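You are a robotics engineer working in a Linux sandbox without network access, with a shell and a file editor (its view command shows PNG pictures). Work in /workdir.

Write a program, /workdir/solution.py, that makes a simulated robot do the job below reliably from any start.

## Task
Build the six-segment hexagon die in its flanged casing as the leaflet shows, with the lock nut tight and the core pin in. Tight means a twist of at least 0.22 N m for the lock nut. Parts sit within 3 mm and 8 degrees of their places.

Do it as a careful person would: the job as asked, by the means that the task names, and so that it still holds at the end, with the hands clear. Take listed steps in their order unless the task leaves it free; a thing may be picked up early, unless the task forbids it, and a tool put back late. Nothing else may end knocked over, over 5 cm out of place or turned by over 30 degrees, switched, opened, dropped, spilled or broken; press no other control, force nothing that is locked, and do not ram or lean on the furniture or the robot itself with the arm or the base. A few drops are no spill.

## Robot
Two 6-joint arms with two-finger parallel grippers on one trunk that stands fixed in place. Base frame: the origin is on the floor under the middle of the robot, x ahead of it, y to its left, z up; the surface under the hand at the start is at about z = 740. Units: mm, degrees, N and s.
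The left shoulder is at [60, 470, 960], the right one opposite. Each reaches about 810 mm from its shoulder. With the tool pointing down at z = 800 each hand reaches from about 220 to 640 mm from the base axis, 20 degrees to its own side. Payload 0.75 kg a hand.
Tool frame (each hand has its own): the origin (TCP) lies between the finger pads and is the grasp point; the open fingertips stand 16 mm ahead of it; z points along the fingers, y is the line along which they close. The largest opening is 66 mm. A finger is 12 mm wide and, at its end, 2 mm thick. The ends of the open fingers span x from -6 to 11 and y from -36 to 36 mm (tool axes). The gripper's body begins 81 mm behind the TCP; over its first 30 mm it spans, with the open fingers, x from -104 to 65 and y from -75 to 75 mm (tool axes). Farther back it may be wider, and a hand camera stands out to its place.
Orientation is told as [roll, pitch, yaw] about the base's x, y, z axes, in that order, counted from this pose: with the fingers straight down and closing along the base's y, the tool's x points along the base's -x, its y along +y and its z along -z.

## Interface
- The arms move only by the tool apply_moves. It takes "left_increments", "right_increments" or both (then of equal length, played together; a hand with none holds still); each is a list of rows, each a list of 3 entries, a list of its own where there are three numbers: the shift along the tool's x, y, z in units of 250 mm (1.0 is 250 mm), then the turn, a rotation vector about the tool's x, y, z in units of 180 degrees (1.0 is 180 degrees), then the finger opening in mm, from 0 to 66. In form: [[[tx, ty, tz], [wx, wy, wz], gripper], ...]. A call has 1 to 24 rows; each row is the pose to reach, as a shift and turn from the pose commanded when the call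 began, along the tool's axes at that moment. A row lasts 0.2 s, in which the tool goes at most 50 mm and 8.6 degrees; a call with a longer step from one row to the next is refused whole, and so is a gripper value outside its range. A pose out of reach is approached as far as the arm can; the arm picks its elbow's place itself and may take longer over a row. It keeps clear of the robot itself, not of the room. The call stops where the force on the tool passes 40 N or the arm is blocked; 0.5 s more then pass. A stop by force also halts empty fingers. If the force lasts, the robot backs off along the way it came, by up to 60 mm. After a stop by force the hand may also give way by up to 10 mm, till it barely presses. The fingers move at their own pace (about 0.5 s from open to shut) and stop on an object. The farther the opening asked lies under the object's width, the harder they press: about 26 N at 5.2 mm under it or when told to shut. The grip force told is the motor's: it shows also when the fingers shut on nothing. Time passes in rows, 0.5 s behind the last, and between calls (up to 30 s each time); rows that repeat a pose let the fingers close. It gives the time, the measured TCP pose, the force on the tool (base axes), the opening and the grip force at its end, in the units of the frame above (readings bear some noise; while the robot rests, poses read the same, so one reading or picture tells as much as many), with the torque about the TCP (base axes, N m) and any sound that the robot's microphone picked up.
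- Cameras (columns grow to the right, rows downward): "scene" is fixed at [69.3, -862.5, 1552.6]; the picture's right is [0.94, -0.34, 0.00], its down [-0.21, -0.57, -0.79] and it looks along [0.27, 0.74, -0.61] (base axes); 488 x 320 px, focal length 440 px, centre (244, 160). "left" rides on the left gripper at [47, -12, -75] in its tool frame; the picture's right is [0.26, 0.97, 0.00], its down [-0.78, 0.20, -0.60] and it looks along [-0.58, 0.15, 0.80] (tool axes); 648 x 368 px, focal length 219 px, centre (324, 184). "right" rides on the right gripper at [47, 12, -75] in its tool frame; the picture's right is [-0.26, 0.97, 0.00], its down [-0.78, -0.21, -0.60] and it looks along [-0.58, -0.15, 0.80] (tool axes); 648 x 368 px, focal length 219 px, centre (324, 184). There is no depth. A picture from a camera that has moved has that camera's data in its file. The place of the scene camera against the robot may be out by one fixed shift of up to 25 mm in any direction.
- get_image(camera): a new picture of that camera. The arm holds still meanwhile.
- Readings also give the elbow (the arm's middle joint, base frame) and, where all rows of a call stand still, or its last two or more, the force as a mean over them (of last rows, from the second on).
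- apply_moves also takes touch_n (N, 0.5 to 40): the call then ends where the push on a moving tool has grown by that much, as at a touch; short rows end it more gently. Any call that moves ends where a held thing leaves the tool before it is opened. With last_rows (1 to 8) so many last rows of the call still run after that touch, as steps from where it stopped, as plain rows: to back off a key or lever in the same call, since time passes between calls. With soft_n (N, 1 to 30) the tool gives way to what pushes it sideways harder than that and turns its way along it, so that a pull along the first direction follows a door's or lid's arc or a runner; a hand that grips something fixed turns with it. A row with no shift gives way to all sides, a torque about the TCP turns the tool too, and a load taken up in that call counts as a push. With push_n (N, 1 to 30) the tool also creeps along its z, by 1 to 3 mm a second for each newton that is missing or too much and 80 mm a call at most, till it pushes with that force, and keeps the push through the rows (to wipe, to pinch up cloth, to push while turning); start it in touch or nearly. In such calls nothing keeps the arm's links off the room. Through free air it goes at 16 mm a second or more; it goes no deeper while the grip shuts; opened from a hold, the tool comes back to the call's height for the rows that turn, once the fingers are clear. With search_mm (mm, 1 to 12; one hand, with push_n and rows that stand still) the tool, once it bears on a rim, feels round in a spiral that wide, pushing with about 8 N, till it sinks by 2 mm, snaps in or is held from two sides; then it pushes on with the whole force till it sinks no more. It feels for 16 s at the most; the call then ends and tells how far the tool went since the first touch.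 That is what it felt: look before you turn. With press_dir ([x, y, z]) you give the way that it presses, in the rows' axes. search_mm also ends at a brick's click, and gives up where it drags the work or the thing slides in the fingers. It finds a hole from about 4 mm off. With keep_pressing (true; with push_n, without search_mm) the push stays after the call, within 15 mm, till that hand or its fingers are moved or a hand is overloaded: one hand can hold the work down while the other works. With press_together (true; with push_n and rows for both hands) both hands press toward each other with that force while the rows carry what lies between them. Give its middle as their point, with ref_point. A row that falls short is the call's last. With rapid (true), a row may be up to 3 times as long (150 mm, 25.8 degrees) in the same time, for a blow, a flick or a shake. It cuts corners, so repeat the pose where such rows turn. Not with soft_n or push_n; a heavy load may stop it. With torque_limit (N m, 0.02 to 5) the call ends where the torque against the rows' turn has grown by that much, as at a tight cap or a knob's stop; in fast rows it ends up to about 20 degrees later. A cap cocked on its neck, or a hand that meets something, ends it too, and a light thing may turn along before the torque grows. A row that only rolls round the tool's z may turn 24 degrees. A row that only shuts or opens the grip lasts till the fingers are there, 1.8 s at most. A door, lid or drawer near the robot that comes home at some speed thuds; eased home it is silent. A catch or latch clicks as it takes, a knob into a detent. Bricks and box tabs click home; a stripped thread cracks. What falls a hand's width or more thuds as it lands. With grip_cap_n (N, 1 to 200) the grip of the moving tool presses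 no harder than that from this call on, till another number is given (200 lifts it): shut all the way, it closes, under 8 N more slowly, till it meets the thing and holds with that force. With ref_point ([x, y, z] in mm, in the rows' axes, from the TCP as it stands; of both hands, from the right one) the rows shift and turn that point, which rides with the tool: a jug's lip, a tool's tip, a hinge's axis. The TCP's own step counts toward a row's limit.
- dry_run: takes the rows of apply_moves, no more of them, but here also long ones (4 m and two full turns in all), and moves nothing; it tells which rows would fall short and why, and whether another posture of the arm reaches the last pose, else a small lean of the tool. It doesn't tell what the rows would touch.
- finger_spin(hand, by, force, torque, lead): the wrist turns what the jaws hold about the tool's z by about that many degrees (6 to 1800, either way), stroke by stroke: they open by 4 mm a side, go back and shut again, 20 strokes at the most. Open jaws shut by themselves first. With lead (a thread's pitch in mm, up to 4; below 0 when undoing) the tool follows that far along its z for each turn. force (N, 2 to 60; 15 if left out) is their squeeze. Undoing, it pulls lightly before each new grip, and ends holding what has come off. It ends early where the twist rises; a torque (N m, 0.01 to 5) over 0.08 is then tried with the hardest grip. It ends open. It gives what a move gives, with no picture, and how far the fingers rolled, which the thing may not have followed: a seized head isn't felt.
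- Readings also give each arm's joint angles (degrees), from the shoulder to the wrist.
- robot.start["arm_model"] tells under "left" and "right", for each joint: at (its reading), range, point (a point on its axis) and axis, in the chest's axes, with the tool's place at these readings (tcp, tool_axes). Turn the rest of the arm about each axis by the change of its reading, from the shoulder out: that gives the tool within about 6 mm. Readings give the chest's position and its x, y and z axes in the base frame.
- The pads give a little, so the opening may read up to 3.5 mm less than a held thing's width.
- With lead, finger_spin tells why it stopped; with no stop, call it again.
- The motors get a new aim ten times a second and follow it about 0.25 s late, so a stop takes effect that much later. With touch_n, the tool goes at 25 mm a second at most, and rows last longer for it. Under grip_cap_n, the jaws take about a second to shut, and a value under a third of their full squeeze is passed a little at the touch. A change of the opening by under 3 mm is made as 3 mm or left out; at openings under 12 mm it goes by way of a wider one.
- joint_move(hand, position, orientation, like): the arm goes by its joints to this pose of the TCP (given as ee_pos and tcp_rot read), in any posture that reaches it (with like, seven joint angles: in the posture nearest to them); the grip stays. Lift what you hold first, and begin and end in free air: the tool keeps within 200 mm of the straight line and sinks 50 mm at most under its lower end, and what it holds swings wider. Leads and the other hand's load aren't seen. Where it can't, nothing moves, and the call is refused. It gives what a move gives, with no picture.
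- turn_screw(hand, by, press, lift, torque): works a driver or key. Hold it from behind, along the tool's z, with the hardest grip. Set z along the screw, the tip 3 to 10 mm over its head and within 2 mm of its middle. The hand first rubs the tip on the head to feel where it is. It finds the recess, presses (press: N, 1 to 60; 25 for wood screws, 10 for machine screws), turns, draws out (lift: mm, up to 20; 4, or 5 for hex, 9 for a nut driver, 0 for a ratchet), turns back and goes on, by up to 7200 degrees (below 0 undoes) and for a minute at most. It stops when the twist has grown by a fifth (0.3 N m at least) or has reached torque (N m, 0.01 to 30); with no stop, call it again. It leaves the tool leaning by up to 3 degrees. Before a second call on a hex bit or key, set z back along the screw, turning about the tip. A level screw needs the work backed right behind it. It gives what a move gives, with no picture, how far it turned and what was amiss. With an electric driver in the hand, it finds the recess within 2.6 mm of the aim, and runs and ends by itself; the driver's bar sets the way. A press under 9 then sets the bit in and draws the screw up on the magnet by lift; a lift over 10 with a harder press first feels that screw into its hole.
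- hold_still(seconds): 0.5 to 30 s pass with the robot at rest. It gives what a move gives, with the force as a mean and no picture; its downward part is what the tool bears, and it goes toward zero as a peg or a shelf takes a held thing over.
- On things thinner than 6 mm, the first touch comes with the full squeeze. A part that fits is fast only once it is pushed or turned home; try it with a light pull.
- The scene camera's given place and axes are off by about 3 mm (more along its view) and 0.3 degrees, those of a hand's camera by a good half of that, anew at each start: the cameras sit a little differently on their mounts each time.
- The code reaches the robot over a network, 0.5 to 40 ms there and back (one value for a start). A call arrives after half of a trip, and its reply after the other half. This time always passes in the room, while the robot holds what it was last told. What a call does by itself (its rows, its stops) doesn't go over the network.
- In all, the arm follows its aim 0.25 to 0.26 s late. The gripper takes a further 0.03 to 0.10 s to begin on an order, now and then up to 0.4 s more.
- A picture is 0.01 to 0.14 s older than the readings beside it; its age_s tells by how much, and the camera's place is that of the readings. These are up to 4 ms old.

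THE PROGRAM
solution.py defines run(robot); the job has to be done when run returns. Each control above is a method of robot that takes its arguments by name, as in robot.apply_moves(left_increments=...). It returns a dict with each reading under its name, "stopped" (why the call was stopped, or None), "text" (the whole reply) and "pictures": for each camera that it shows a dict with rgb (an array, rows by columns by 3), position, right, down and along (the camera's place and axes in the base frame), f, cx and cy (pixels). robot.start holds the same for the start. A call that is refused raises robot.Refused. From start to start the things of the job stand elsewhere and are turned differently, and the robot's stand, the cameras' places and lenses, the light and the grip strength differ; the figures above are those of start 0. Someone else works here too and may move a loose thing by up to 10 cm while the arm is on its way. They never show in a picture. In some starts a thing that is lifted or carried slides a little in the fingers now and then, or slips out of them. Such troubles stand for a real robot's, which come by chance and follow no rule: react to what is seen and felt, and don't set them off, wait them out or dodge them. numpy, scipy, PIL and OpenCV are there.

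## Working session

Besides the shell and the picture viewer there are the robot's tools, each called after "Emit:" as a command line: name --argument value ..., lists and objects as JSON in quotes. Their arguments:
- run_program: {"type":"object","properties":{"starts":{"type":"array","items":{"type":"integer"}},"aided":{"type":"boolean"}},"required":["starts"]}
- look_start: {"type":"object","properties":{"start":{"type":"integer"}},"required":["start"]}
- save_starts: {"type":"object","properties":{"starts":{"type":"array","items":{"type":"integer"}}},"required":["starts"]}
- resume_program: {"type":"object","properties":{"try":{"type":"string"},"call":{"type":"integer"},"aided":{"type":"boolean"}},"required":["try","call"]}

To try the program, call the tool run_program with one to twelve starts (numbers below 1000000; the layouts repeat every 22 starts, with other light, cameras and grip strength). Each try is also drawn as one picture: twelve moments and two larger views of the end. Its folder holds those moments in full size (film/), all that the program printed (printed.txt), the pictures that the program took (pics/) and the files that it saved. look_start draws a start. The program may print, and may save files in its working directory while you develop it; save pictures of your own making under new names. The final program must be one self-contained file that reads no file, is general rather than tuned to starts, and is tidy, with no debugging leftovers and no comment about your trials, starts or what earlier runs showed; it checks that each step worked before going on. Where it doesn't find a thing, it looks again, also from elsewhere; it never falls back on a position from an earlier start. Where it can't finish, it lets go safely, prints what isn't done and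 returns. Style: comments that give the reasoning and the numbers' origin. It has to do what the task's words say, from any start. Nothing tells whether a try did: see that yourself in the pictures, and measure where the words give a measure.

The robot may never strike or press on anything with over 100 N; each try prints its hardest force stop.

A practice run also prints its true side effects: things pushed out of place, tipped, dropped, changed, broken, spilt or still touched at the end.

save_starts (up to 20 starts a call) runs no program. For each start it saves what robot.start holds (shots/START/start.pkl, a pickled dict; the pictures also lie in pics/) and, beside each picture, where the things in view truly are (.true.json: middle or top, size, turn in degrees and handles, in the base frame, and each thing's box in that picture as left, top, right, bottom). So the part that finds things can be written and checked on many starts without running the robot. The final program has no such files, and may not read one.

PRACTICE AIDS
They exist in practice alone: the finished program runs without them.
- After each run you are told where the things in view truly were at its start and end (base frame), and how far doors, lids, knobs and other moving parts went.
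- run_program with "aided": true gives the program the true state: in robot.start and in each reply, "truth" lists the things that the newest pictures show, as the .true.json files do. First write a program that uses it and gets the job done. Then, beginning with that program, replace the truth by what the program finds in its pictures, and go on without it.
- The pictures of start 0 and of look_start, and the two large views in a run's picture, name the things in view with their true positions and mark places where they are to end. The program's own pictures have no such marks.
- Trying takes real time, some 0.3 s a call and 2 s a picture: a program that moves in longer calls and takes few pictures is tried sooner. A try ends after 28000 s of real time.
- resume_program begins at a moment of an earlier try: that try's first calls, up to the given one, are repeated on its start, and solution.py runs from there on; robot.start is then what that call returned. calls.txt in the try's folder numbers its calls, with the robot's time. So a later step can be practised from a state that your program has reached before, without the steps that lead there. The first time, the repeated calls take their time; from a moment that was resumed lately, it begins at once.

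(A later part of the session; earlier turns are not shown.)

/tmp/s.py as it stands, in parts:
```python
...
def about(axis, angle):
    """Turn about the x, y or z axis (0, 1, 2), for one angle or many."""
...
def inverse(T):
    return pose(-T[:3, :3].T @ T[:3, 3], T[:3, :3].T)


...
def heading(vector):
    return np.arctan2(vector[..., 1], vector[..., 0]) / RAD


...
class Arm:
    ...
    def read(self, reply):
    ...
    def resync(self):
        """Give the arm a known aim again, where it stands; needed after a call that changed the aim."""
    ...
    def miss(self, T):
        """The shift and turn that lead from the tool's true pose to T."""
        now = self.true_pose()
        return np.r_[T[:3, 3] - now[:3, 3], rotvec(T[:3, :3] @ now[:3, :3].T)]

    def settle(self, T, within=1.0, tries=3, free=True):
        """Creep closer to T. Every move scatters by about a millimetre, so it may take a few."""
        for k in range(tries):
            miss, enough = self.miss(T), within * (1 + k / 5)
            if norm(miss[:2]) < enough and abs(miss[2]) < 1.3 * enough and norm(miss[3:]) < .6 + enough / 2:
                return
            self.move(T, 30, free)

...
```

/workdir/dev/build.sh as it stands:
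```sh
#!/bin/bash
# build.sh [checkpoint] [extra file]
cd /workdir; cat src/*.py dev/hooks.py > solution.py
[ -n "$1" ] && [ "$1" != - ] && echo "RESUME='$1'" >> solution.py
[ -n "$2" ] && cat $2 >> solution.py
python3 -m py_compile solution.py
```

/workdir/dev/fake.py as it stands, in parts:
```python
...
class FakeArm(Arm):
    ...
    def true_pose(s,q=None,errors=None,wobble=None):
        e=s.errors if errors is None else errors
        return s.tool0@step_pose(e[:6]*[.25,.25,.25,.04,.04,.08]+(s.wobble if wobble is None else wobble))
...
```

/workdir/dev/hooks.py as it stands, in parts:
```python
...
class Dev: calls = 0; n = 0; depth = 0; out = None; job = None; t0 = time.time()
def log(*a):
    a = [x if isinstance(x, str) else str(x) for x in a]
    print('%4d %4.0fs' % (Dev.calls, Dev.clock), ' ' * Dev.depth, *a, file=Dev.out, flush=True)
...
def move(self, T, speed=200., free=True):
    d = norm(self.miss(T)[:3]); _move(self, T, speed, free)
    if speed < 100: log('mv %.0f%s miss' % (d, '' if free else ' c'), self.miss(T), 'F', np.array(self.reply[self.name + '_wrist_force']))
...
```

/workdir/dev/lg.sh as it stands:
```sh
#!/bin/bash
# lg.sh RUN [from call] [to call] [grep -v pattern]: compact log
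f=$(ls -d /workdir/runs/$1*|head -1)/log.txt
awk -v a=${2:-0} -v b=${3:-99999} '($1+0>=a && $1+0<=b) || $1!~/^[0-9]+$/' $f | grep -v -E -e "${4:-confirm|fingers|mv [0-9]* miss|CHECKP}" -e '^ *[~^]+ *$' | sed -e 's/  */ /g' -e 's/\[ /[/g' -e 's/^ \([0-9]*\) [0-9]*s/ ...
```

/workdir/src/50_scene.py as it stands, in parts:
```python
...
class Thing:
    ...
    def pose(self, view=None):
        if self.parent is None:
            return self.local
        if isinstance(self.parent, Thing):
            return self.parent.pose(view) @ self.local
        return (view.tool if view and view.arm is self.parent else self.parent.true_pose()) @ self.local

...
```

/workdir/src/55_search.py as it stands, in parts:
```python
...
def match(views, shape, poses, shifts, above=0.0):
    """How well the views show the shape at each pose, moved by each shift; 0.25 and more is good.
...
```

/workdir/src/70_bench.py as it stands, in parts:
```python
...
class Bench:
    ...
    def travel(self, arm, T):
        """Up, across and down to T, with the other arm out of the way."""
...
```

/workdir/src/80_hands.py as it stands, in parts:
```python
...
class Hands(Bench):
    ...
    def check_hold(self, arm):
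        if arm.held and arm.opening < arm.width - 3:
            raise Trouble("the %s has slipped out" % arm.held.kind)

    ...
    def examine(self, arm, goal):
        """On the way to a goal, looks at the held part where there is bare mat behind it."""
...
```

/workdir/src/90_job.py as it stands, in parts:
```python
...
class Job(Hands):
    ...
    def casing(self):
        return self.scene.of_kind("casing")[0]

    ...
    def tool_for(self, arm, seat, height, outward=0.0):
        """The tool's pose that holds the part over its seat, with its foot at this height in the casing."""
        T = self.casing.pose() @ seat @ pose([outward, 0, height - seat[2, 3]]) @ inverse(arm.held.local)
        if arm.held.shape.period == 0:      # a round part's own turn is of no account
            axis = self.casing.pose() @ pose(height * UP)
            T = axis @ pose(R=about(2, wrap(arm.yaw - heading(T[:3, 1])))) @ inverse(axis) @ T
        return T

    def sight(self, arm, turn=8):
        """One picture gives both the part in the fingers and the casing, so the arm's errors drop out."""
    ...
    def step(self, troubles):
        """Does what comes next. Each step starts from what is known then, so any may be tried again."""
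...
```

```bash
cd /workdir && dev/lg.sh 022_start27 74 100 'CHECKP' | head -70
```

```text
74 > confirm (v21) casing@[505.4 172.8 757.0]
74 adj v21 tool [-0.3 -0.1 0.4 -0.1 -0.0 -0.1] seg 0.76 d0.1 cas 0.71 d1.0
74 < confirm 0.71 
74 < place_casing True 
74 > build ejector
74 > place_casing
74 < place_casing False 
74 > shift (ejector@[631.5 -39.2 759.0])
74 > pick right ejector@[631.5 -39.2 759.0] grip(lean 55 w 14)
79 fingers 30 -> 30.0 0.0
80 > confirm (v22) ejector@[631.5 -39.2 759.0]
80 adj v22 tool [1.7 0.1 1.3 0.0 0.1 0.1] rin 0.07 d0.7 pin 0.83 d0.9 eje 0.81 d1.7 blo 0.58 d0.0
80 < confirm 0.81 
81 mv 14 miss [0.2 2.2 1.8 0.3 -0.1 0.2] F [-1.3 -2.0 1.5]
82 > confirm (v23) ejector@[630.0 -39.9 759.0]
82 adj v23 tool [0.1 -0.1 1.0 0.1 -0.1 0.1] rin 0.48 d0.2 pin 0.80 d0.2 eje 0.82 d0.3 blo 0.57 d0.0
82 < confirm 0.82 
83 mv 5 miss [0.6 0.9 1.2 0.1 0.0 0.1] F [-0.6 -0.7 0.6]
84 mv 13 c miss [-2.0 -1.2 -7.6 -0.4 0.5 -0.1] F [0.5 0.6 0.7]
85 fingers 30 -> 30.0 0.1
86 mv 32 c miss [1.3 0.3 6.7 0.2 -0.5 0.1] F [0.8 0.2 -2.4]
86 TROUBLE the fingers did not get round the ejector
86 TROUBLE the fingers did not get round the ejector
86 TROUBLE the fingers did not get round the ejector
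86 > build ejector
86 > place_casing
86 < place_casing False 
86 > shift (ejector@[630.3 -40.0 759.0])
86 > pick right ejector@[630.3 -40.0 759.0] grip(lean 50 w 14)
91 fingers 30 -> 30.0 0.1
92 mv 4 miss [-0.6 -0.5 -0.9 -0.3 0.0 0.2] F [-0.9 -0.9 -0.2]
93 > confirm (v24) ejector@[630.3 -40.0 759.0]
93 adj v24 tool [0.6 0.5 0.9 0.3 0.1 0.1] rin 0.80 d0.4 pin 0.48 d0.6 eje 0.78 d1.1 blo 0.76 d0.0
93 < confirm 0.78 
94 mv 18 miss [-1.0 1.1 -3.2 -0.0 -0.0 0.4] F [-3.6 -2.7 2.0]
95 > confirm (v25) ejector@[631.2 -39.4 759.1]
95 adj v25 tool [0.2 0.1 0.6 0.1 0.0 0.1] rin 0.74 d0.2 pin 0.33 d0.3 eje 0.79 d0.4 blo 0.73 d0.0
95 < confirm 0.79 
96 mv 8 miss [-0.4 1.3 -0.6 -0.3 -0.2 0.4] F [-3.5 -3.1 1.8]
97 mv 14 c miss [-2.8 -1.3 -7.8 -0.5 0.9 0.0] F [-2.6 -1.2 4.3]
98 fingers 30 -> 30.0 0.0
99 mv 33 c miss [-0.2 1.4 5.9 0.2 -0.2 -0.1] F [3.4 2.9 -1.9]
99 TROUBLE the fingers did not get round the ejector
99 TROUBLE the fingers did not get round the ejector
99 TROUBLE the fingers did not get round the ejector
99 > build ejector
99 > place_casing
99 < place_casing False 
99 > shift (ejector@[631.4 -39.5 759.1])
99 > pick right ejector@[631.4 -39.5 759.1] grip(lean 50 w 14)
```

```bash
cd /workdir && cat dev/ov.py | head -30; python3 dev/ov.py 022_start24 2 150,100,500,368 28 29 30 32 2>&1 | tail -2; cp v/a.png v/b.png;  python3 dev/ov.py 022_start27 2 100,30,550,368 22 23 24 25 2>&1 | tail -2; sed -n 130,137p runs/022_start24/calls.txt | cut -c1-300
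```

```text
# ov.py RUN zoom half v1 v2 ... : overlays of fitted edges, centred on the things near the tool
exec(open('/workdir/dev/lib.py').read())
run=glob.glob('/workdir/runs/%s*'%sys.argv[1])[0]; z=float(sys.argv[2]); ims=[]
box=[int(x) for x in sys.argv[3].split(',')]; plain=False
for n in sys.argv[4:]:
    plain=n.endswith('p'); n=int(n.rstrip('p'))
    d=pickle.load(open('%s/v%03d.pkl'%(run,n),'rb')); im=d['rgb'][box[1]:box[3],box[0]:box[2],::-1]
    im=(255*(im/255.)**.7).astype(np.uint8); im=cv2.resize(im,None,fx=z,fy=z,interpolation=cv2.INTER_CUBIC)
    for k,T,par in d['things']*(not plain):
        C=inverse(d['T'])@T; p,_=SHAPES[k].edges(inverse(C)[:3,3]); p=apply(C,p)
        for k2,T2,_ in d['things']:
            if T2 is not T and norm(T2[:3,3]-T[:3,3])<100 and len(p): B=inverse(T2)@d['T']; p=p[~SHAPES[k2].hides(apply(B,p),B[:3,3])]
        p=p[p[:,2]>20]; px=((p[:,:2]/p[:,2:]*d['f']+d['c'])-box[:2]+.5)*z-.5
        for u in px:
            if abs(u).max()<5000: cv2.circle(im,(int(round(u[0])),int(round(u[1]))),1 if z>3 else 0,{'Arm':(0,0,255),'Thing':(255,0,255)}.get(par,(255,80,0)),-1)
    cv2.putText(im,str(n),(3,14),0,.5,(0,255,255),1); ims.append(im)
cv2.imwrite('/workdir/v/a.png',montage(ims,max(1,min(len(ims),1500//ims[0].shape[1]))))
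130 252.9 s apply_moves
131 252.9 s get_image
132 255.1 s apply_moves
133 256.8 s apply_moves
134 256.8 s get_image
135 258.6 s apply_moves
136 259.8 s joint_move
137 261.4 s apply_moves
```

View /workdir/v/b.png

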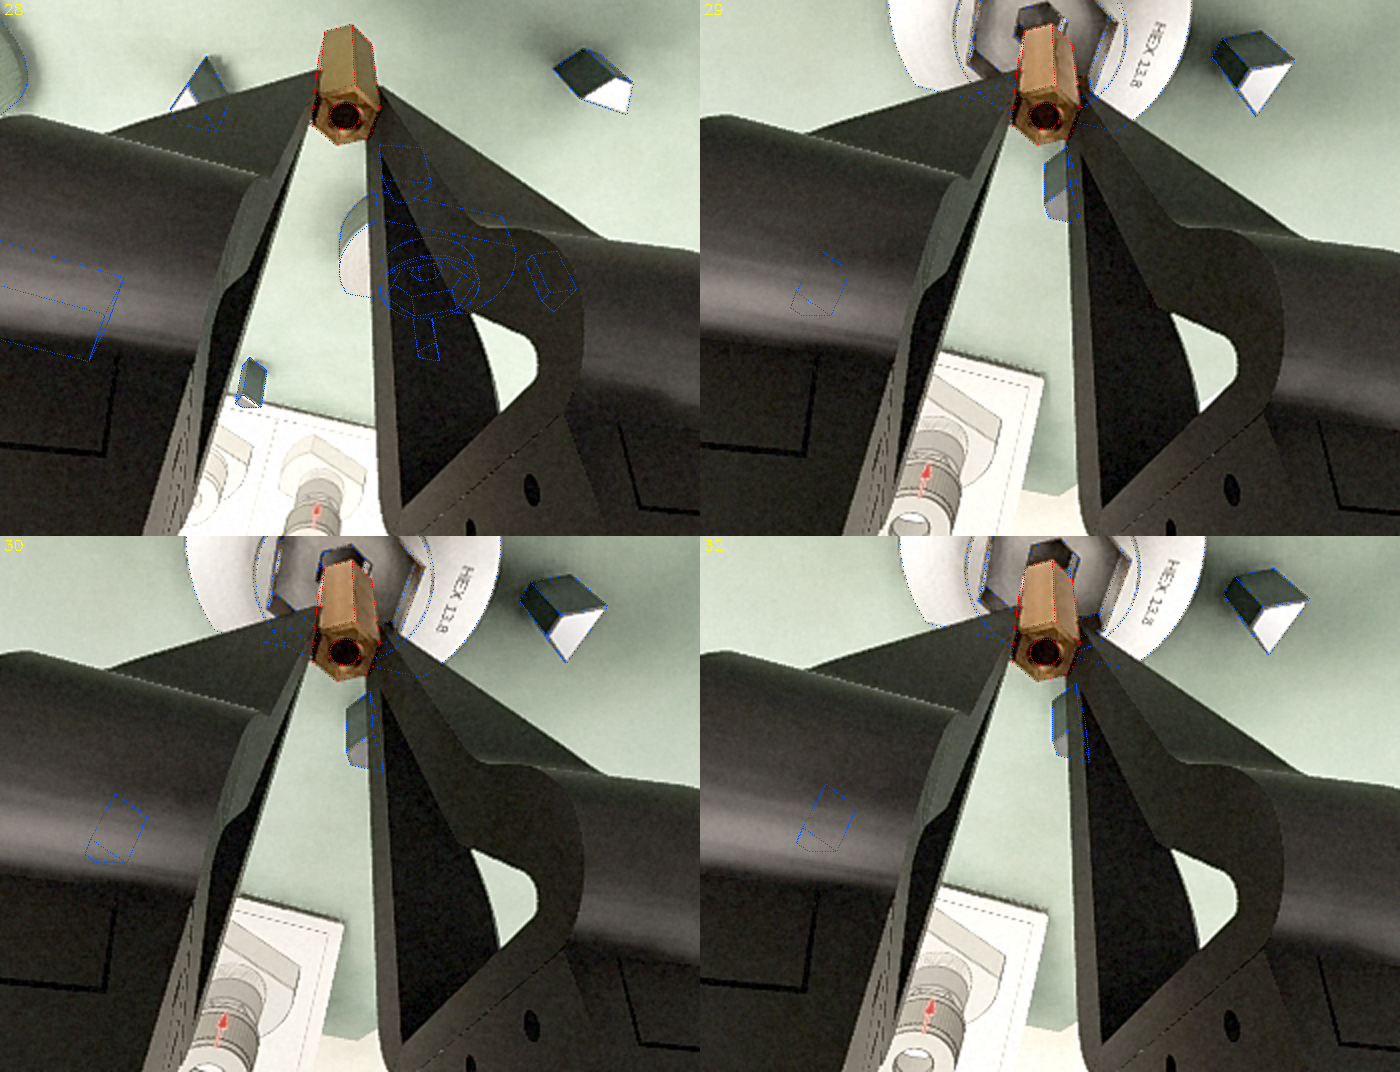

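View /workdir/v/a.png

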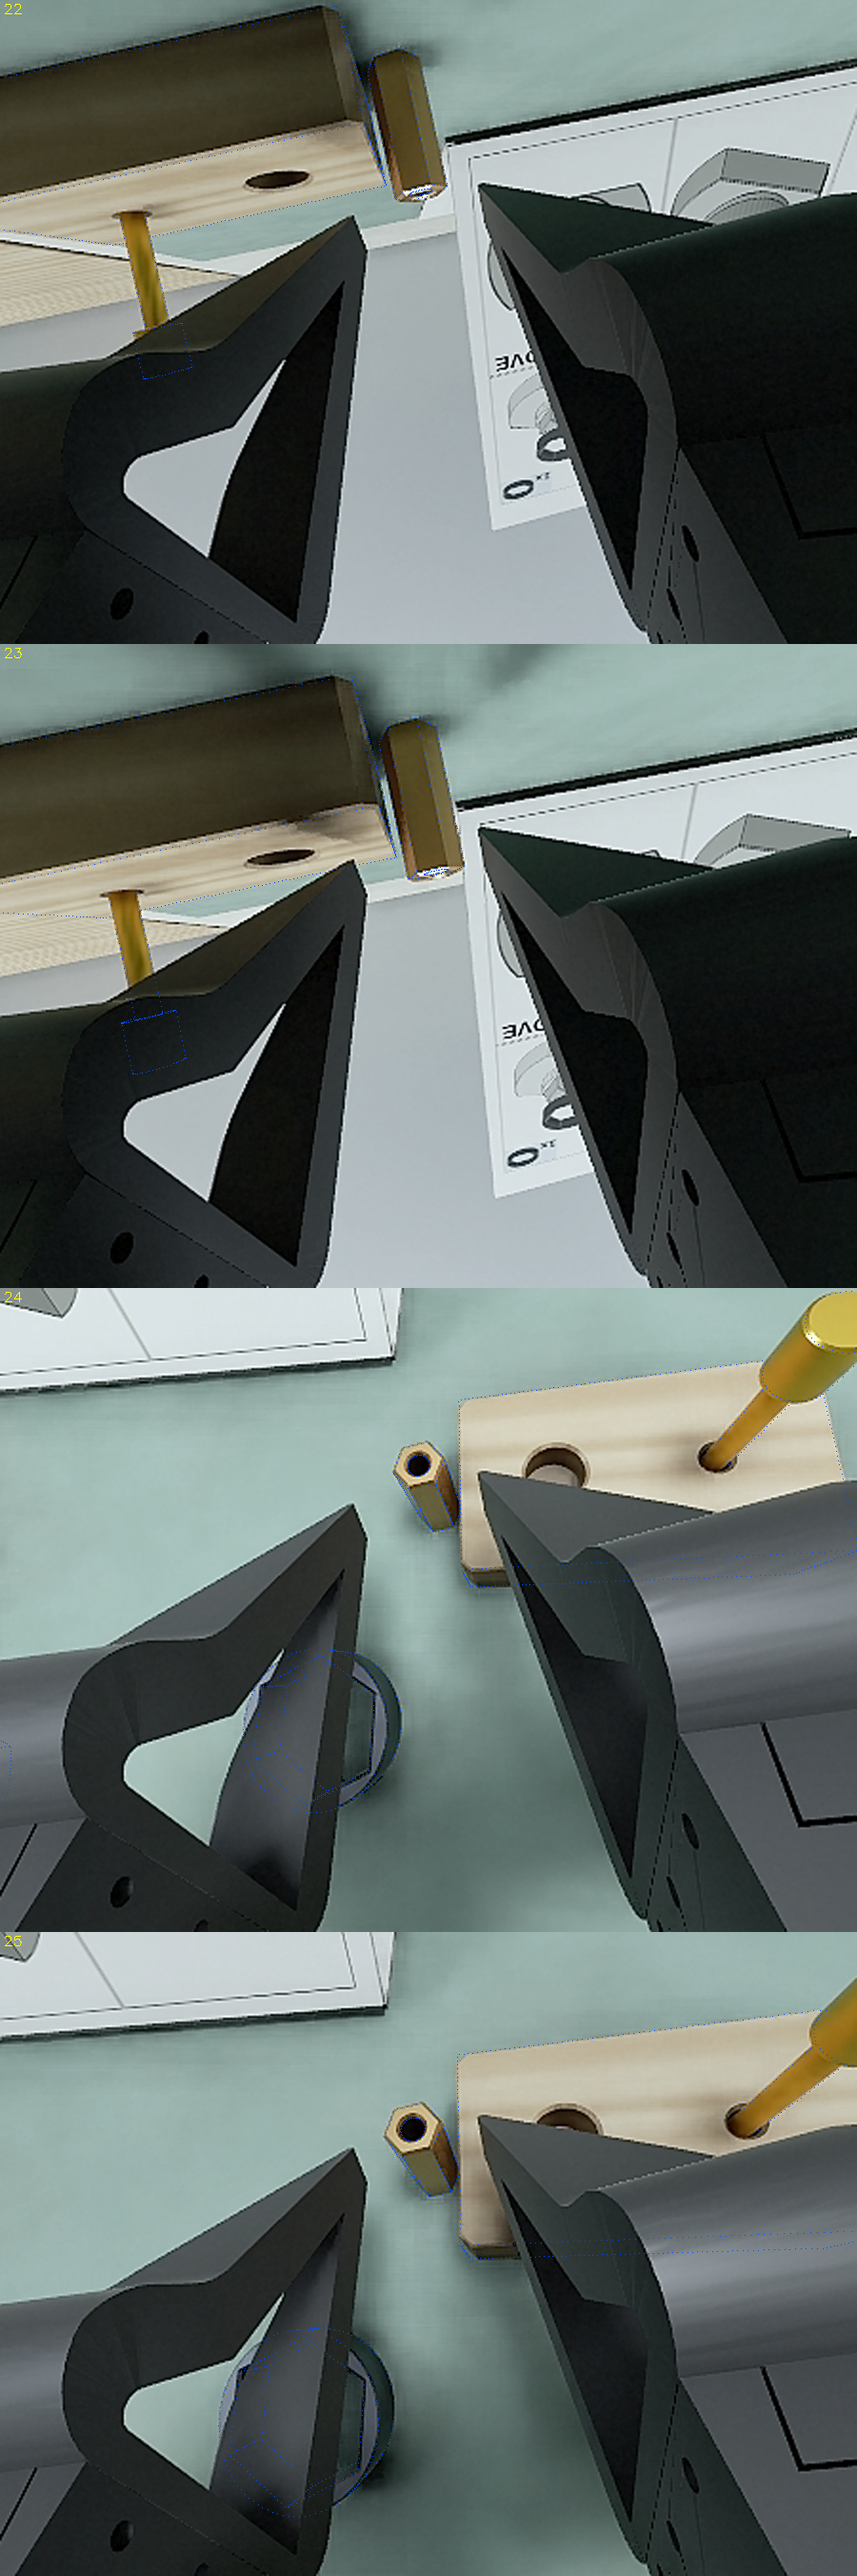

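```bash
cd /workdir && grep -n '!!' runs/022_start24/log.txt | head -3 | cut -c1-700; ls runs/022_start24 | head -30 | tr '\n' ' '; ls runs/022_start24/film; cat runs/022_start24/printed.txt | head -5; grep -h '!!' runs/02[12]_*/log.txt | grep -c 'force on the tool'; grep -H '!!' runs/02[012]_*/log.txt | grep 'force on the tool' | cut -c1-220
```

```text
99: 135  259s    !! apply_moves left joints allow a turn about the tool's z of: [230.0, -120.0] | stops so far: 1, the hardest at 40 N | stopped in row 5 (left hand): the force on the tool passed its limit at 40 N (the readings are from after the stop); the commanded pose is now the measured one
calls.txt cp345.pkl cp522.pkl cp59.pkl cp707.pkl cp74.pkl cp97.pkl film film.png log.txt pics printed.txt solution.py survey.pkl v019.pkl v020.pkl v021.pkl v022.pkl v023.pkl v024.pkl v025.pkl v026.pkl v027.pkl v028.pkl v029.pkl v030.pkl v031.pkl v032.pkl v034.pkl v035.pkl 00_0s.png
01_40s.png
02_92s.png
03_172s.png
04_244s.png
05_378s.png
06_567s.png
07_934s.png
08_1094s.png
09_1310s.png
10_1615s.png
11_1848s.png
Trouble: the left arm's move ended early (stopped in row 5 (left hand): the force on the tool passed its limit at 40 N (the readings are from after the stop); the commanded pose is now the measured one)
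Trouble: the ejector has slipped out
Trouble: can't find the ejector
Trouble: can't find the ejector
Trouble: can't find the ejector
1
runs/022_start24/log.txt: 135  259s    !! apply_moves left joints allow a turn about the tool's z of: [230.0, -120.0] | stops so far: 1, the hardest at 40 N | stopped in row 5 (left hand): the force on the tool passed it
```

```bash
cd /workdir && cat > solution.py <<'E'
import numpy as np
def run(robot):
    print(robot.start['text'][:1500])
    r = robot.get_image(camera='left')
    print(r['text'][:900])
    print([(t['name'], t['centre'], t.get('tilt')) for t in (r['truth']['things'] if isinstance(r['truth'], dict) else r['truth']) if 'eject' in t['name'] or 'casing' in t['name']])
E
```

```text
(no output)
```

Emit:
resume_program --try "022_start24" --call 135 --aided true

```text
start 24: the program ran to its end; ended at 259 s after 1 calls; force stops 1, the hardest at 40 N; side effects: none; picture: runs/023_start24/film.png
truly, at the start (base frame, mm): flanged casing middle [509.0, 43.0, 757.0], turned -76.0 degrees; hex ejector middle [467.0, -167.0, 759.0], turned -66.0 degrees; carbide segment middle [353.0, 124.0, 754.0], turned 9.0 degrees; carbide segment middle [454.0, 192.0, 754.0], turned 100.0 degrees; carbide segment middle [429.0, 82.0, 754.0], turned -157.0 degrees; carbide segment middle [642.0, 87.0, 754.0], turned 148.0 degrees; carbide segment middle [530.0, 163.0, 754.0], turned 133.0 degrees; carbide segment middle [434.0, -11.0, 754.0], turned 137.0 degrees; clamp ring middle [603.0, -162.0, 748.0], turned 72.0 degrees; core pin middle [611.0, -87.0, 779.0], turned -91.0 degrees; lock nut middle [470.0, -108.0, 755.0], turned -1.0 degrees
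truly, at the end (base frame, mm): flanged casing middle [473.0, 123.0, 757.0], turned -76.0 degrees; hex ejector middle [466.0, 131.0, 773.0], turned -5.0 degrees; carbide segment middle [353.0, 124.0, 754.0], turned 9.0 degrees; carbide segment middle [454.0, 192.0, 754.0], turned 100.0 degrees; carbide segment middle [429.0, 82.0, 754.0], turned -157.0 degrees; carbide segment middle [642.0, 87.0, 754.0], turned 148.0 degrees; carbide segment middle [530.0, 163.0, 754.0], turned 133.0 degrees; carbide segment middle [434.0, -11.0, 754.0], turned 137.0 degrees; clamp ring middle [603.0, -162.0, 748.0], turned 72.0 degrees; core pin middle [611.0, -87.0, 779.0], turned -91.0 degrees; lock nut middle [470.0, -108.0, 755.0], turned -1.0 degrees; pin block middle [611.0, -66.0, 753.0], turned -91.0 degrees; leaflet middle [783.0, 28.0, 873.0], turned -89.0 degrees; blue piercing punch middle [560.0, 471.0, 779.0], turned -90.0 degrees; yellow hexagon punch middle [560.0, 515.0, 778.0], turned -90.0 degrees; punch stand middle [560.0, 515.0, 752.0], turned -90.0 degrees
clock: 258.6
left_ee_pos: [479.5, 127.2, 815.9]
left_tcp_rot: [-1.2, 2.4, 16.8]
left_wrist_force: [0.2, 0.4, -0.5]
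left_torque: [0.01, -0.06, 0.0]
left_opening: 12.4
left_grasp_force: 0.1
left_joint angles: [38.3, 47.5, 0.0, 62.6, 2.9, 70.3, 54.0]
left_elbow: [265.1, 308.2, 1119.1]
right_ee_pos: [258.6, -426.2, 996.0]
right_tcp_rot: [2.0, 1.2, -0.5]
right_wrist_force: [0.7, 0.6, -0.3]
right_torque: [-0.02, -0.02, 0.01]
right_opening: 30.7
right_grasp_force: 0.1
right_joint angles: [10.3, -28.0, 0.0, 129.0, 2.2, 79.8, 10.5]
right_elbow: [-27.1, -486.1, 1253.1]
left joints allow a turn about the tool's z of: [230.0, -120.0]
chest position: [0.1, -0.2, 960.1]
chest axes: [[1.0, 0.0, 0.0], [0.0, 1.0, 0.0], [0.0, 0.0, 1.0]]
stops so far: 1, the hardest at 40 N
stopped in row 5 (left hand): the force on the tool passed its limit at 40 N (the readings are from after the stop); the commanded pose is now the measured one
taken
[('flanged casing', [473.0, 123.0, 757.0], 0), ('hex ejector', [466.0, 131.0, 773.0], 49)]
```

```bash
cd /workdir && cat > dev/slips.py <<'E'
import glob,re
n=0
for d in sorted(glob.glob('/workdir/runs/0*')):
    try: L=open(d+'/log.txt').read().split('\n')
    except: continue
    picks=0; last=None; out=[]; prev=-99
    for l in L:
        m=re.match(r' *(\d+) +(\d+)s +(.*)',l)
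        if not m: continue
        c,t,s=int(m[1]),int(m[2]),m[3]
        if s.startswith('> pick'): picks+=1; kind=s.split()[3].split('@')[0]; ins=False
        if s.startswith('fingers 0 ->') : last=t
        if s.startswith('> insert'): ins=True
        if ('SLIP' in s or 'slipped out' in s) and c-prev>8 and last: out.append('%s+%ds%s'%(kind[:3],t-last,'*' if ins else '')); prev=c
    if picks>3 or out: print(d[-12:].lstrip('/s'),picks,*out,end=' | ')
E
python3 dev/slips.py
```

```text
011_start0 10 | 012_start0 8 | 012_start4 8 | 014_start0 5 | 014_start11 10 | 014_start18 8 | 014_start21 15 | 017_start18 7 | 020_start11 14 | 020_start17 14 | 020_start18 36 | 020_start6 13 seg+1s seg+4s | 021_start0 18 seg+4s* seg+1s | 021_start13 14 nut+2s nut+2s | 021_start2 3 eje+52s* | 021_start20 11 | 021_start21 17 | 021_start6 29 seg+3s* seg+3s* | 022_start22 12 | 022_start23 12 | 022_start24 2 eje+53s* | 022_start25 12 | 022_start26 13 | 022_start27 6 | 022_start29 15 | 022_start30 12 | 022_start31 6 | 022_start32 16 seg+2s rin+2s | 022_start34 14 | 022_start37 11 | 
```

```bash
cd /workdir && n=$(grep -n '> insert' runs/021_start2/log.txt | head -1 | cut -d: -f1); sed -n "$((n-4)),$((n+60))p" runs/021_start2/log.txt | grep -v -E 'held|adj|confirm' | sed 's/  */ /g' | cut -c1-170 | head -48
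```

```text
 108 208s mv 2 miss [-1.4 0.6 0.1 0.3 0.1 0.0] F [ 2.3 -1.6 -0.2]
 109 210s mv 2 miss [-0.8 0.2 -0.2 0.1 -0.0 -0.0] F [ 0.8 0.0 -0.8]
 110 212s fingers 0 -> 12.9 21.5
 111 214s mv 28 miss [ 1.3 -3.2 4.3 -0.7 -0.5 -0.0] F [-0.2 1.7 -1.0]
 111 214s > insert left [0.0 0.0 8.0] y-60 26.00 22.00 35.50 0 3
 116 222s truth eje z798 t1[-2.2 -1.8 0.7]
 117 224s mv 10 miss [ 0.4 1.1 1.0 0.0 -0.1 0.3] F [-1.0 0.4 -1.3]
 118 224s truth eje z787 t0[-2.5 -2.2 1.0]
 119 225s mv 4 miss [-0.1 0.1 1.1 0.0 -0.1 0.1] F [ 1.6 -0.8 0.0]
 120 227s mv 1 miss [ 0.8 -0.8 2.1 -0.1 -0.2 0.1] F [-1.2 1.1 -1.0]
 121 228s mv 2 miss [-0.1 0.3 0.8 0.0 -0.0 -0.2] F [-0.7 0.7 -0.2]
 121 228s > sink left [484.1 123.7 800.6] y-165 3
 122 230s mv 8 c miss [-1.7 1.4 -6.8 0.3 0.4 0.0] F [-1.1 0.5 3.1]
 125 243s < sink False [-3.9 1.3 -6.8 0.5 0.6 -0.3]
 126 244s mv 5 c miss [-0.4 -0.8 1.5 0.0 -0.1 0.0] F [ 0.0 1.5 -1.6]
 127 246s mv 11 c miss [-0.5 -0.7 2.0 -0.1 -0.0 -0.0] F [ 3.1 -1.6 -2.2]
 128 246s truth eje z790 t0[-1.9 -2.2 0.7]
 129 248s mv 2 miss [0.1 0.3 1.1 0.1 0.1 0.1] F [ 0.2 -0.8 -1.5]
 130 248s truth eje z787 t1[-2.5 -2.2 1.2]
 131 249s mv 4 miss [ 0.3 -0.5 -2.5 -0.1 -0.1 -0.0] F [-3.4 3.4 0.3]
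 132 251s mv 3 miss [ 0.1 0.3 1.5 -0.0 -0.2 -0.1] F [-1.7 0.4 0.1]
 133 252s mv 1 miss [-0.1 0.5 1.4 0.1 -0.0 0.1] F [ 3.0 -2.7 -1.2]
 133 252s > sink left [483.9 123.4 800.6] y-165 3
 134 254s mv 8 c miss [-1.1 1.2 -6.5 0.4 0.3 -0.0] F [-3.6 1.5 1.7]
 137 266s < sink False [-3.1 1.8 -6.8 0.5 0.5 -0.2]
 138 268s mv 4 c miss [ 0.7 -1.3 2.2 -0.3 -0.4 -0.0] F [-1.8 1.1 -2.0]
 139 269s mv 11 c miss [ 0.2 -0.8 3.4 -0.1 -0.2 -0.1] F [ 2.4 -1.4 -2.0]
 140 269s truth eje z789 t0[-2.0 -2.1 0.7]
 141 271s mv 1 miss [-1.5 0.3 -0.6 0.1 0.2 -0.0] F [ 2.2 -1.0 -1.0]
 142 271s truth eje z789 t1[-2.2 -0.8 0.4]
 143 273s mv 6 miss [ 0.3 -0.5 2.3 -0.1 -0.1 0.0] F [ 0.7 -0.3 -1.1]
 144 274s mv 2 miss [ 0.9 -0.4 1.9 -0.0 -0.3 -0.1] F [-0.3 0.0 -1.1]
 145 276s mv 2 miss [-0.2 0.7 0.1 0.2 -0.0 -0.1] F [ 1.5 -1.1 -1.2]
 145 276s > sink left [483.7 123.3 800.7] y-165 3
 146 278s mv 9 c miss [-0.6 0.9 -6.7 0.3 0.2 -0.1] F [-3.4 2.8 3.8]
 149 290s < sink False [-2.0 0.0 -6.6 0.2 0.3 -0.1]
 150 291s mv 3 c miss [ 0.8 -0.4 1.8 -0.2 -0.3 0.0] F [-2.1 0.7 -1.1]
 151 293s mv 11 c miss [-0.2 0.9 1.1 0.2 0.1 -0.1] F [ 4.3 -2.5 -1.3]
 152 293s truth eje z791 t1[-2.2 -1.5 0.8]
 153 295s mv 3 miss [ 1.0 -0.3 0.2 -0.1 -0.2 -0.0] F [-0.3 0.1 -0.5]
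 154 295s truth eje z788 t0[-2.2 -1.8 0.6]
 155 296s mv 5 miss [-1.2 1.2 -0.4 0.2 0.2 0.0] F [ 2.9 -1.9 -0.3]
 156 298s mv 2 miss [-0.6 0.4 1.4 0.2 0.1 0.0] F [ 3.1 -2.1 -0.5]
 157 299s mv 2 miss [-1.0 1.0 -0.9 0.1 0.1 -0.0] F [ 1.4 -1.9 0.2]
 158 301s mv 2 miss [ 0.6 0.3 0.9 0.1 -0.1 -0.1] F [-1.1 0.0 -1.2]
 158 301s > sink left [483.7 123.1 800.8] y-165 3
 159 303s mv 8 c miss [-0.6 1.4 -7.5 0.4 0.3 -0.1] F [-1.6 0.7 3.5]
 162 315s < sink False [-2.5 0.3 -7.8 0.3 0.5 -0.4]
```

```bash
cd /workdir && for d in runs/02[12]_*; do echo -n "$(basename $d): "; awk '/> insert/{if(k)printf "%s ",k; k=""; split($0,a," "); kk=$0; sub(/.*\[/,"",kk); sub(/\].*/,"",kk); n=split(kk,b," "); printf "%s:", (b[n]=="8.0"?"E":(b[n]=="22.0"?"s":(b[n]=="34.0"?"r":"n")))} /< sink/{k=k ($5=="True"?"+":"-")} END{print k}' $d/log.txt; done; python3 dev/ov.py 022_start24 6 270,70,390,170 29p 30p 30 32p 2>&1 | tail -2
```

```text
021_start0: E:---- E:---- E:---- E:---- E:++ s:s:+ s:+ s:+ s:+ s:+ s:+ r:+-++ n:++ E:-++
021_start13: E:++ s:+ s:+ s:+ s:+ s:+ s:+ r:++ n:++ E:-++
021_start2: E:---- E:-
021_start20: E:++ s:+ s:+ s:+ s:+ s:+ s:+ r:++ n:++ E:++
021_start21: E:++ s:+ s:+ s:+ s:+ s:+ s:+ r:++ n:++ E:++
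021_start6: E:-++ s:s:+ s:+ s:+ s:s:+ s:+
022_start22: E:++ s:+ s:+ s:+ s:+ s:+ s:+ r:++ n:++ E:++
022_start23: E:++ s:+ s:+ s:+ s:+ s:+ s:+ r:++ n:++ E:++
022_start24: E:- E:
022_start25: E:++ s:+ s:+ s:+ s:+ s:+ s:+ r:++ n:++ E:++
022_start26: E:++ s:+ s:+ s:+ s:+ s:+ s:+ r:++ n:++ E:++
022_start27: 
022_start29: E:++ s:+ s:+ s:+ s:+ s:+ s:+ r:++ n:++ E:++
022_start30: E:---- E:-++ s:+ s:+ s:+ s:+ s:+ s:+ r:++ n:++ E:++
022_start31: 
022_start32: E:++ s:+ s:+ s:+ s:+ s:+ s:+ r:++ n:++ E:-++
022_start34: E:++ s:+ s:+ s:++ s:+ s:+ s:+ r:++ n:++ E:++
022_start37: E:++ s:+ s:+ s:+ s:+ s:+ s:+ r:++ n:++ E:++
```

View /workdir/v/a.png

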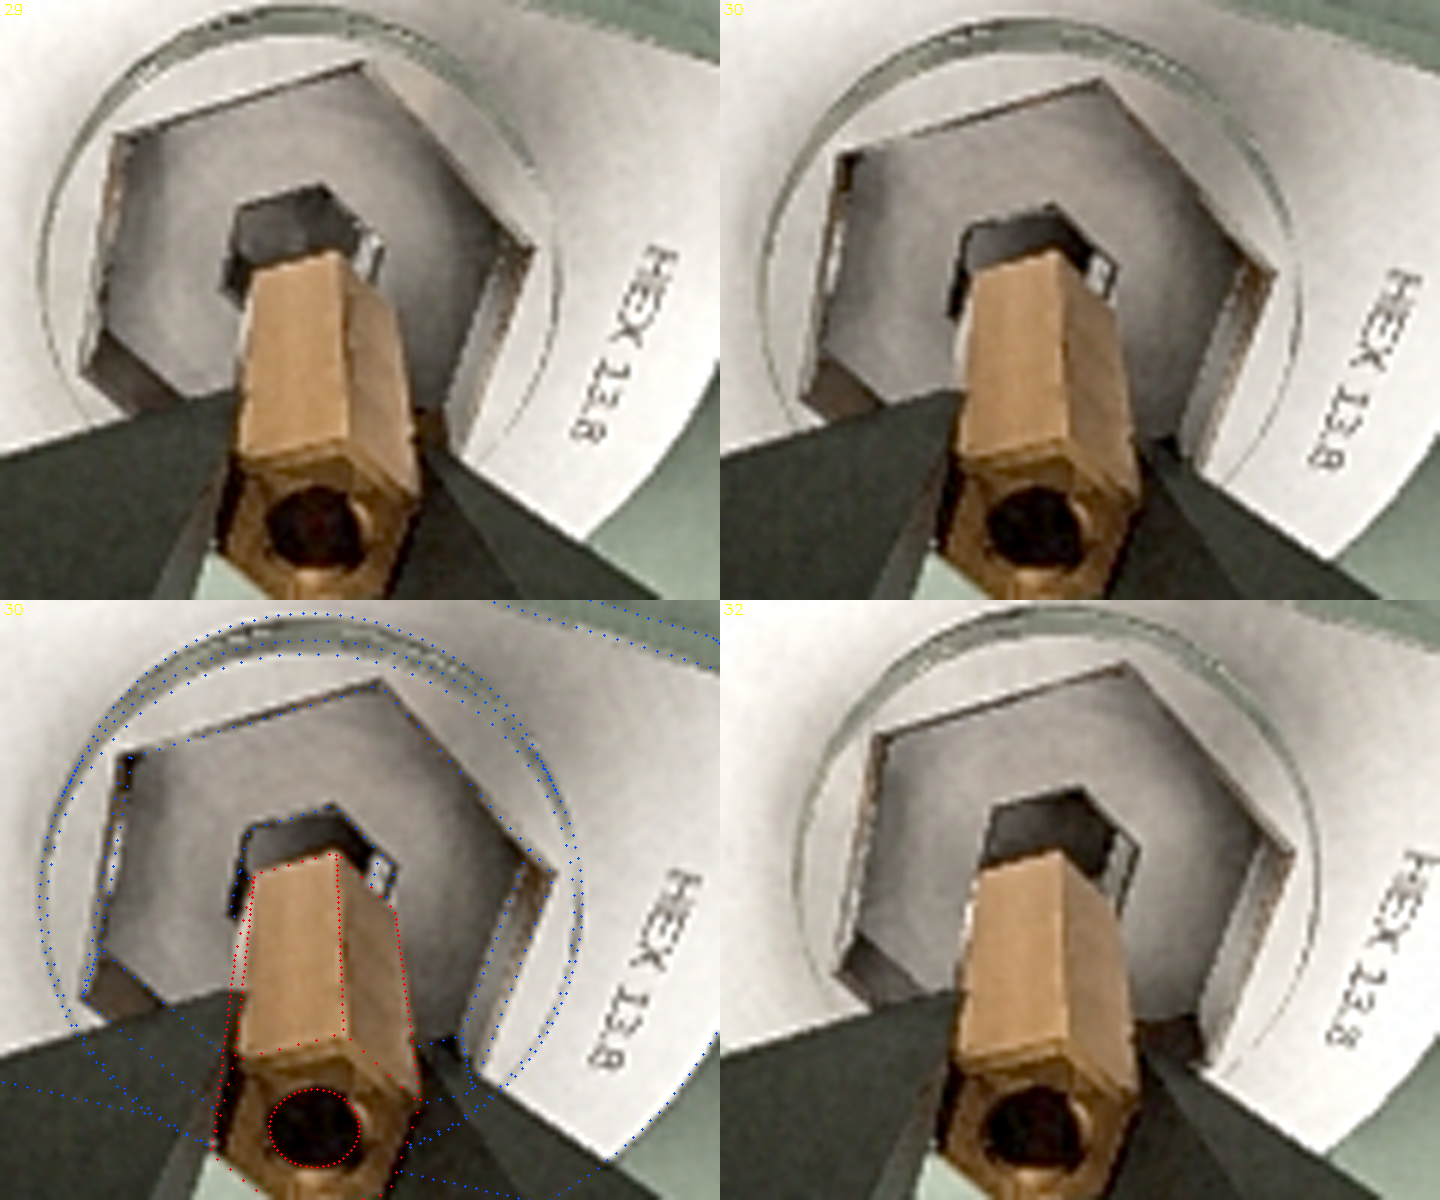

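```bash
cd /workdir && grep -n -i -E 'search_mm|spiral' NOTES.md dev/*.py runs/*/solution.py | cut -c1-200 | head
```

```text
(no output)
```

```bash
cd /workdir && n=$(grep -n '> insert' runs/022_start30/log.txt | head -1 | cut -d: -f1); sed -n "$((n)),$((n+110))p" runs/022_start30/log.txt | grep -E 'sink| c miss|truth' | sed 's/  */ /g' | cut -c1-120 | head -40; echo; for d in runs/022_start{22,23,25,26,29,32,34,37}; do grep -A2 -m1 '> sink' $d/log.txt | sed 's/  */ /g' | cut -c1-90 | head -2 | tr '\n' ' '; echo; done
```

```text
 123 222s truth eje z795 t1[-0.6 -0.7 0.7]
 125 224s truth eje z788 t1[-0.5 0.1 1.1]
 127 228s > sink left [492.4 133.3 800.7] y-169 3
 128 230s mv 9 c miss [-2.1 1.6 -6.2 0.2 0.4 -0.1] F [-0.8 0.1 5.4]
 131 242s < sink False [-3.1 0.4 -6.2 0.5 0.6 -0.4]
 132 243s mv 4 c miss [-0.9 -1.0 2.6 -0.0 0.0 -0.1] F [ 0.9 -0.2 -0.4]
 133 245s mv 12 c miss [ 0.5 -1.2 4.2 -0.4 -0.2 -0.2] F [ 3.0 -1.2 -1.0]
 140 254s truth eje z794 t0[-0.1 -0.8 0.2]
 142 256s truth eje z791 t0[-0.8 -0.5 0.9]
 146 263s > sink left [492.6 133.3 800.6] y-169 3
 147 264s mv 10 c miss [-2.2 1.9 -6.7 0.5 0.5 0.1] F [-1.4 1.0 3.3]
 150 277s < sink False [-3.8 1.8 -6.2 0.4 0.6 -0.1]
 151 278s mv 5 c miss [ 0.2 -1.1 2.5 -0.2 -0.3 -0.1] F [-2.3 2.3 -0.9]
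 152 280s mv 12 c miss [-0.8 1.6 3.8 -0.1 -0.1 0.0] F [ 0.2 -0.4 -0.9]
 159 289s truth eje z796 t0[-0.8 -0.6 0.8]
 161 290s truth eje z789 t0[-0.2 -0.2 1.0]
 164 295s > sink left [492.6 133.2 800.6] y-170 3
 165 297s mv 10 c miss [-1.7 1.0 -6.6 0.2 0.3 0.1] F [-2.5 1.5 4.2]
 168 310s < sink False [-3.1 0.1 -6.5 0.4 0.4 -0.3]
 169 311s mv 4 c miss [-1.3 -2.1 2.0 0.1 0.0 -0.2] F [ 3.4 -2.1 -0.7]
 170 313s mv 11 c miss [ 1.4 -2.9 3.1 -0.5 -0.4 -0.2] F [-2.3 1.3 -1.4]
 177 321s truth eje z793 t0[-0.9 0.2 0.4]
 179 323s truth eje z790 t0[-0.9 0.5 0.1]
 182 328s > sink left [492.5 133.2 800.6] y-170 3
 183 330s mv 9 c miss [-0.5 0.8 -6.3 0.2 0.3 0.2] F [-3.6 3.8 0.6]
 186 343s < sink False [-1.0 0.7 -6.4 0.2 0.4 0.1]
 187 344s mv 3 c miss [-0.5 0.3 0.7 -0.0 0.1 0.1] F [ 2.3 -2.0 -1.3]
 188 346s mv 10 c miss [-0.7 1.1 2.0 0.3 0.1 0.1] F [ 2.9 -2.7 -1.7]
 189 348s mv 17 c miss [ 0.5 -0.0 2.5 -0.1 -0.1 0.1] F [ 1.4 -1.2 -1.3]
 193 353s truth 
 195 357s mv 9 c miss [-1.3 0.3 -2.7 -0.0 0.1 0.1] F [-2.5 0.4 -0.1]
 196 358s mv 0 c miss [ 0.1 0.1 -0.1 -0.1 -0.0 -0.0] F [-2.2 2.1 -0.8]
 198 362s mv 38 c miss [ 0.5 -0.3 2.9 -0.1 -0.2 0.0] F [-0.9 0.7 -0.5]
 206 370s mv 13 c miss [-0.9 0.1 0.7 -0.1 0.1 0.2] F [ 0.5 1.1 -0.3]
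 215 384s truth eje z793 t0[-1.3 -0.1 0.3]

 106 189s > sink right [ 326.5 -124.1 800.6] y-100 3  107 191s mv 10 c miss [-1.2 -1.1 -6.2 -0.5 0.2 0.2] F [-1.9 -1.8 5.3] 
 76 150s > sink right [308.4 -88.4 801.5] y-112 3  77 152s mv 9 c miss [-0.2 -0.5 -2.4 -0.1 0.1 0.1] F [-1.1 -1.1 0.2] 
 117 222s > sink left [469.3 270.6 798.5] y129 3  118 224s mv 10 c miss [-1.3 0.8 -3.4 0.2 0.4 -0.0] F [-2.1 1.1 1.5] 
 80 158s > sink left [409.4 92.1 801.5] y111 3  81 159s mv 9 c miss [-0.0 -0.1 -0.2 -0.1 -0.0 0.0] F [-0.7 0.1 -0.1] 
 82 158s > sink right [ 460.2 -129.7 798.6] y-150 3  83 160s mv 10 c miss [ 1.2 0.4 -0.1 0.0 -0.2 0.1] F [ 1.2 1.1 -2.2] 
 105 202s > sink left [447.6 79.2 800.6] y-180 3  106 204s mv 10 c miss [ 0.2 -0.4 -1.6 0.1 -0.0 -0.0] F [-2.1 2.2 -0.6] 
 102 179s > sink left [479.6 88.9 800.1] y-164 3  103 181s mv 10 c miss [-2.4 1.8 -6.0 0.6 0.7 -0.2] F [ 0.1 -0.5 1.0] 
 102 194s > sink left [522.2 157.2 800.7] y89 3  103 195s mv 9 c miss [-2.1 1.1 -5.7 0.3 0.4 0.1] F [-1.8 1.4 5.9] 
```

```bash
cd /workdir && cat > dev/x30.py <<'E'
def EXTRA(job):
    def insert(arm, seat, clear, rim, floor, outward, sway):
        arm.yaw = heading((job.casing.pose() @ seat @ inverse(arm.held.local))[:3, 1])
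        job.examine(arm, job.tool_for(arm, seat, clear + 10, outward))
        for k, (dx, dy, yaw, push) in enumerate([(0,0,0,6),(2,0,0,6),(0,2,0,6),(-2,0,0,6),(0,-2,0,6),(2,-2,3,6),(-2,2,-3,6),(0,0,6,6),(3,0,0,3),(0,-3,0,3),(2,2,0,10),(-2,-2,0,10)]):
            job.travel(arm, job.tool_for(arm, seat, clear + 8, outward))
            job.sight(arm)
            T = pose([dx, dy, 0]) @ job.tool_for(arm, seat @ pose(R=about(2, yaw)), rim + 2.5)
            arm.move(T, 30); arm.settle(T, .9, 3)
            t0 = Dev.clock
            down = -arm.true_pose()[2, :3]
            rep = job.robot.apply_moves(**{arm.name + '_increments': [[[0, 0, 0], [0, 0, 0], 0.0]] * 4}, push_n=push, search_mm=5, press_dir=down.tolist())
            arm.read(rep)
            log('SEARCH', dx, dy, yaw, push, '%.0fs' % (Dev.clock - t0), arm.miss(job.tool_for(arm, seat, 8)), arm.opening, ' | '.join(l for l in rep['text'].split('\n') if not l.startswith(('left', 'right', 'chest', 'clock', 'stops so')))[:260])
            arm.resync(); arm.check_hold(arm) if 0 else job.check_hold(arm)
            arm.move(job.tool_for(arm, seat, rim + 3), 20, free=False)
            arm.move(job.tool_for(arm, seat, clear + 8, outward), 30, free=False)
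        raise SystemError('done')
    job.insert = insert
    job.step(0)
E
dev/build.sh runs/022_start24/cp97.pkl dev/x30.py
```

```text
(no output)
```

Emit:
resume_program --try "022_start24" --call 97 --aided true

```text
start 24: the program ran to its end; ended at 190 s after 0 calls; force stops 0; side effects: none; picture: runs/024_start24/film.png
truly, at the start (base frame, mm): flanged casing middle [509.0, 43.0, 757.0], turned -76.0 degrees; hex ejector middle [467.0, -167.0, 759.0], turned -66.0 degrees; carbide segment middle [353.0, 124.0, 754.0], turned 9.0 degrees; carbide segment middle [454.0, 192.0, 754.0], turned 100.0 degrees; carbide segment middle [429.0, 82.0, 754.0], turned -157.0 degrees; carbide segment middle [642.0, 87.0, 754.0], turned 148.0 degrees; carbide segment middle [530.0, 163.0, 754.0], turned 133.0 degrees; carbide segment middle [434.0, -11.0, 754.0], turned 137.0 degrees; clamp ring middle [603.0, -162.0, 748.0], turned 72.0 degrees; core pin middle [611.0, -87.0, 779.0], turned -91.0 degrees; lock nut middle [470.0, -108.0, 755.0], turned -1.0 degrees
truly, at the end (base frame, mm): flanged casing middle [473.0, 123.0, 757.0], turned -76.0 degrees; hex ejector middle [344.0, 4.0, 759.0], turned -139.0 degrees; carbide segment middle [353.0, 124.0, 754.0], turned 9.0 degrees; carbide segment middle [454.0, 192.0, 754.0], turned 100.0 degrees; carbide segment middle [429.0, 82.0, 754.0], turned -157.0 degrees; carbide segment middle [642.0, 87.0, 754.0], turned 148.0 degrees; carbide segment middle [530.0, 163.0, 754.0], turned 133.0 degrees; carbide segment middle [434.0, -11.0, 754.0], turned 137.0 degrees; clamp ring middle [603.0, -162.0, 748.0], turned 72.0 degrees; core pin middle [611.0, -87.0, 779.0], turned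 -91.0 degrees; lock nut middle [470.0, -108.0, 755.0], turned -1.0 degrees; pin block middle [611.0, -66.0, 753.0], turned -91.0 degrees; thumb nut middle [335.0, 550.0, 748.0], turned -90.0 degrees; keeper disc middle [440.0, 525.0, 748.0], turned -75.0 degrees; blue piercing punch middle [560.0, 471.0, 779.0], turned -90.0 degrees; yellow hexagon punch middle [560.0, 515.0, 778.0], turned -90.0 degrees
EXC AttributeError("Can't get local object 'EXTRA.<locals>.insert'")
calls 97 real 141 cpu 1 {}
```

```bash
cd /workdir && grep -E 'SEARCH|held|TROUBLE|Error|SLIP' runs/024_start24/log.txt | sed 's/  */ /g' | cut -c1-330 | head -40
```

```text
 if not any(a.held for a in self.arms): checkpoint(self)
AttributeError: Can't get local object 'EXTRA.<locals>.insert'
```

```bash
cd /workdir && sed -i 's/    job.insert = insert/    Job.insert = lambda s, *a: insert(*a)/' dev/x30.py && dev/build.sh runs/022_start24/cp97.pkl dev/x30.py
```

```text
(no output)
```

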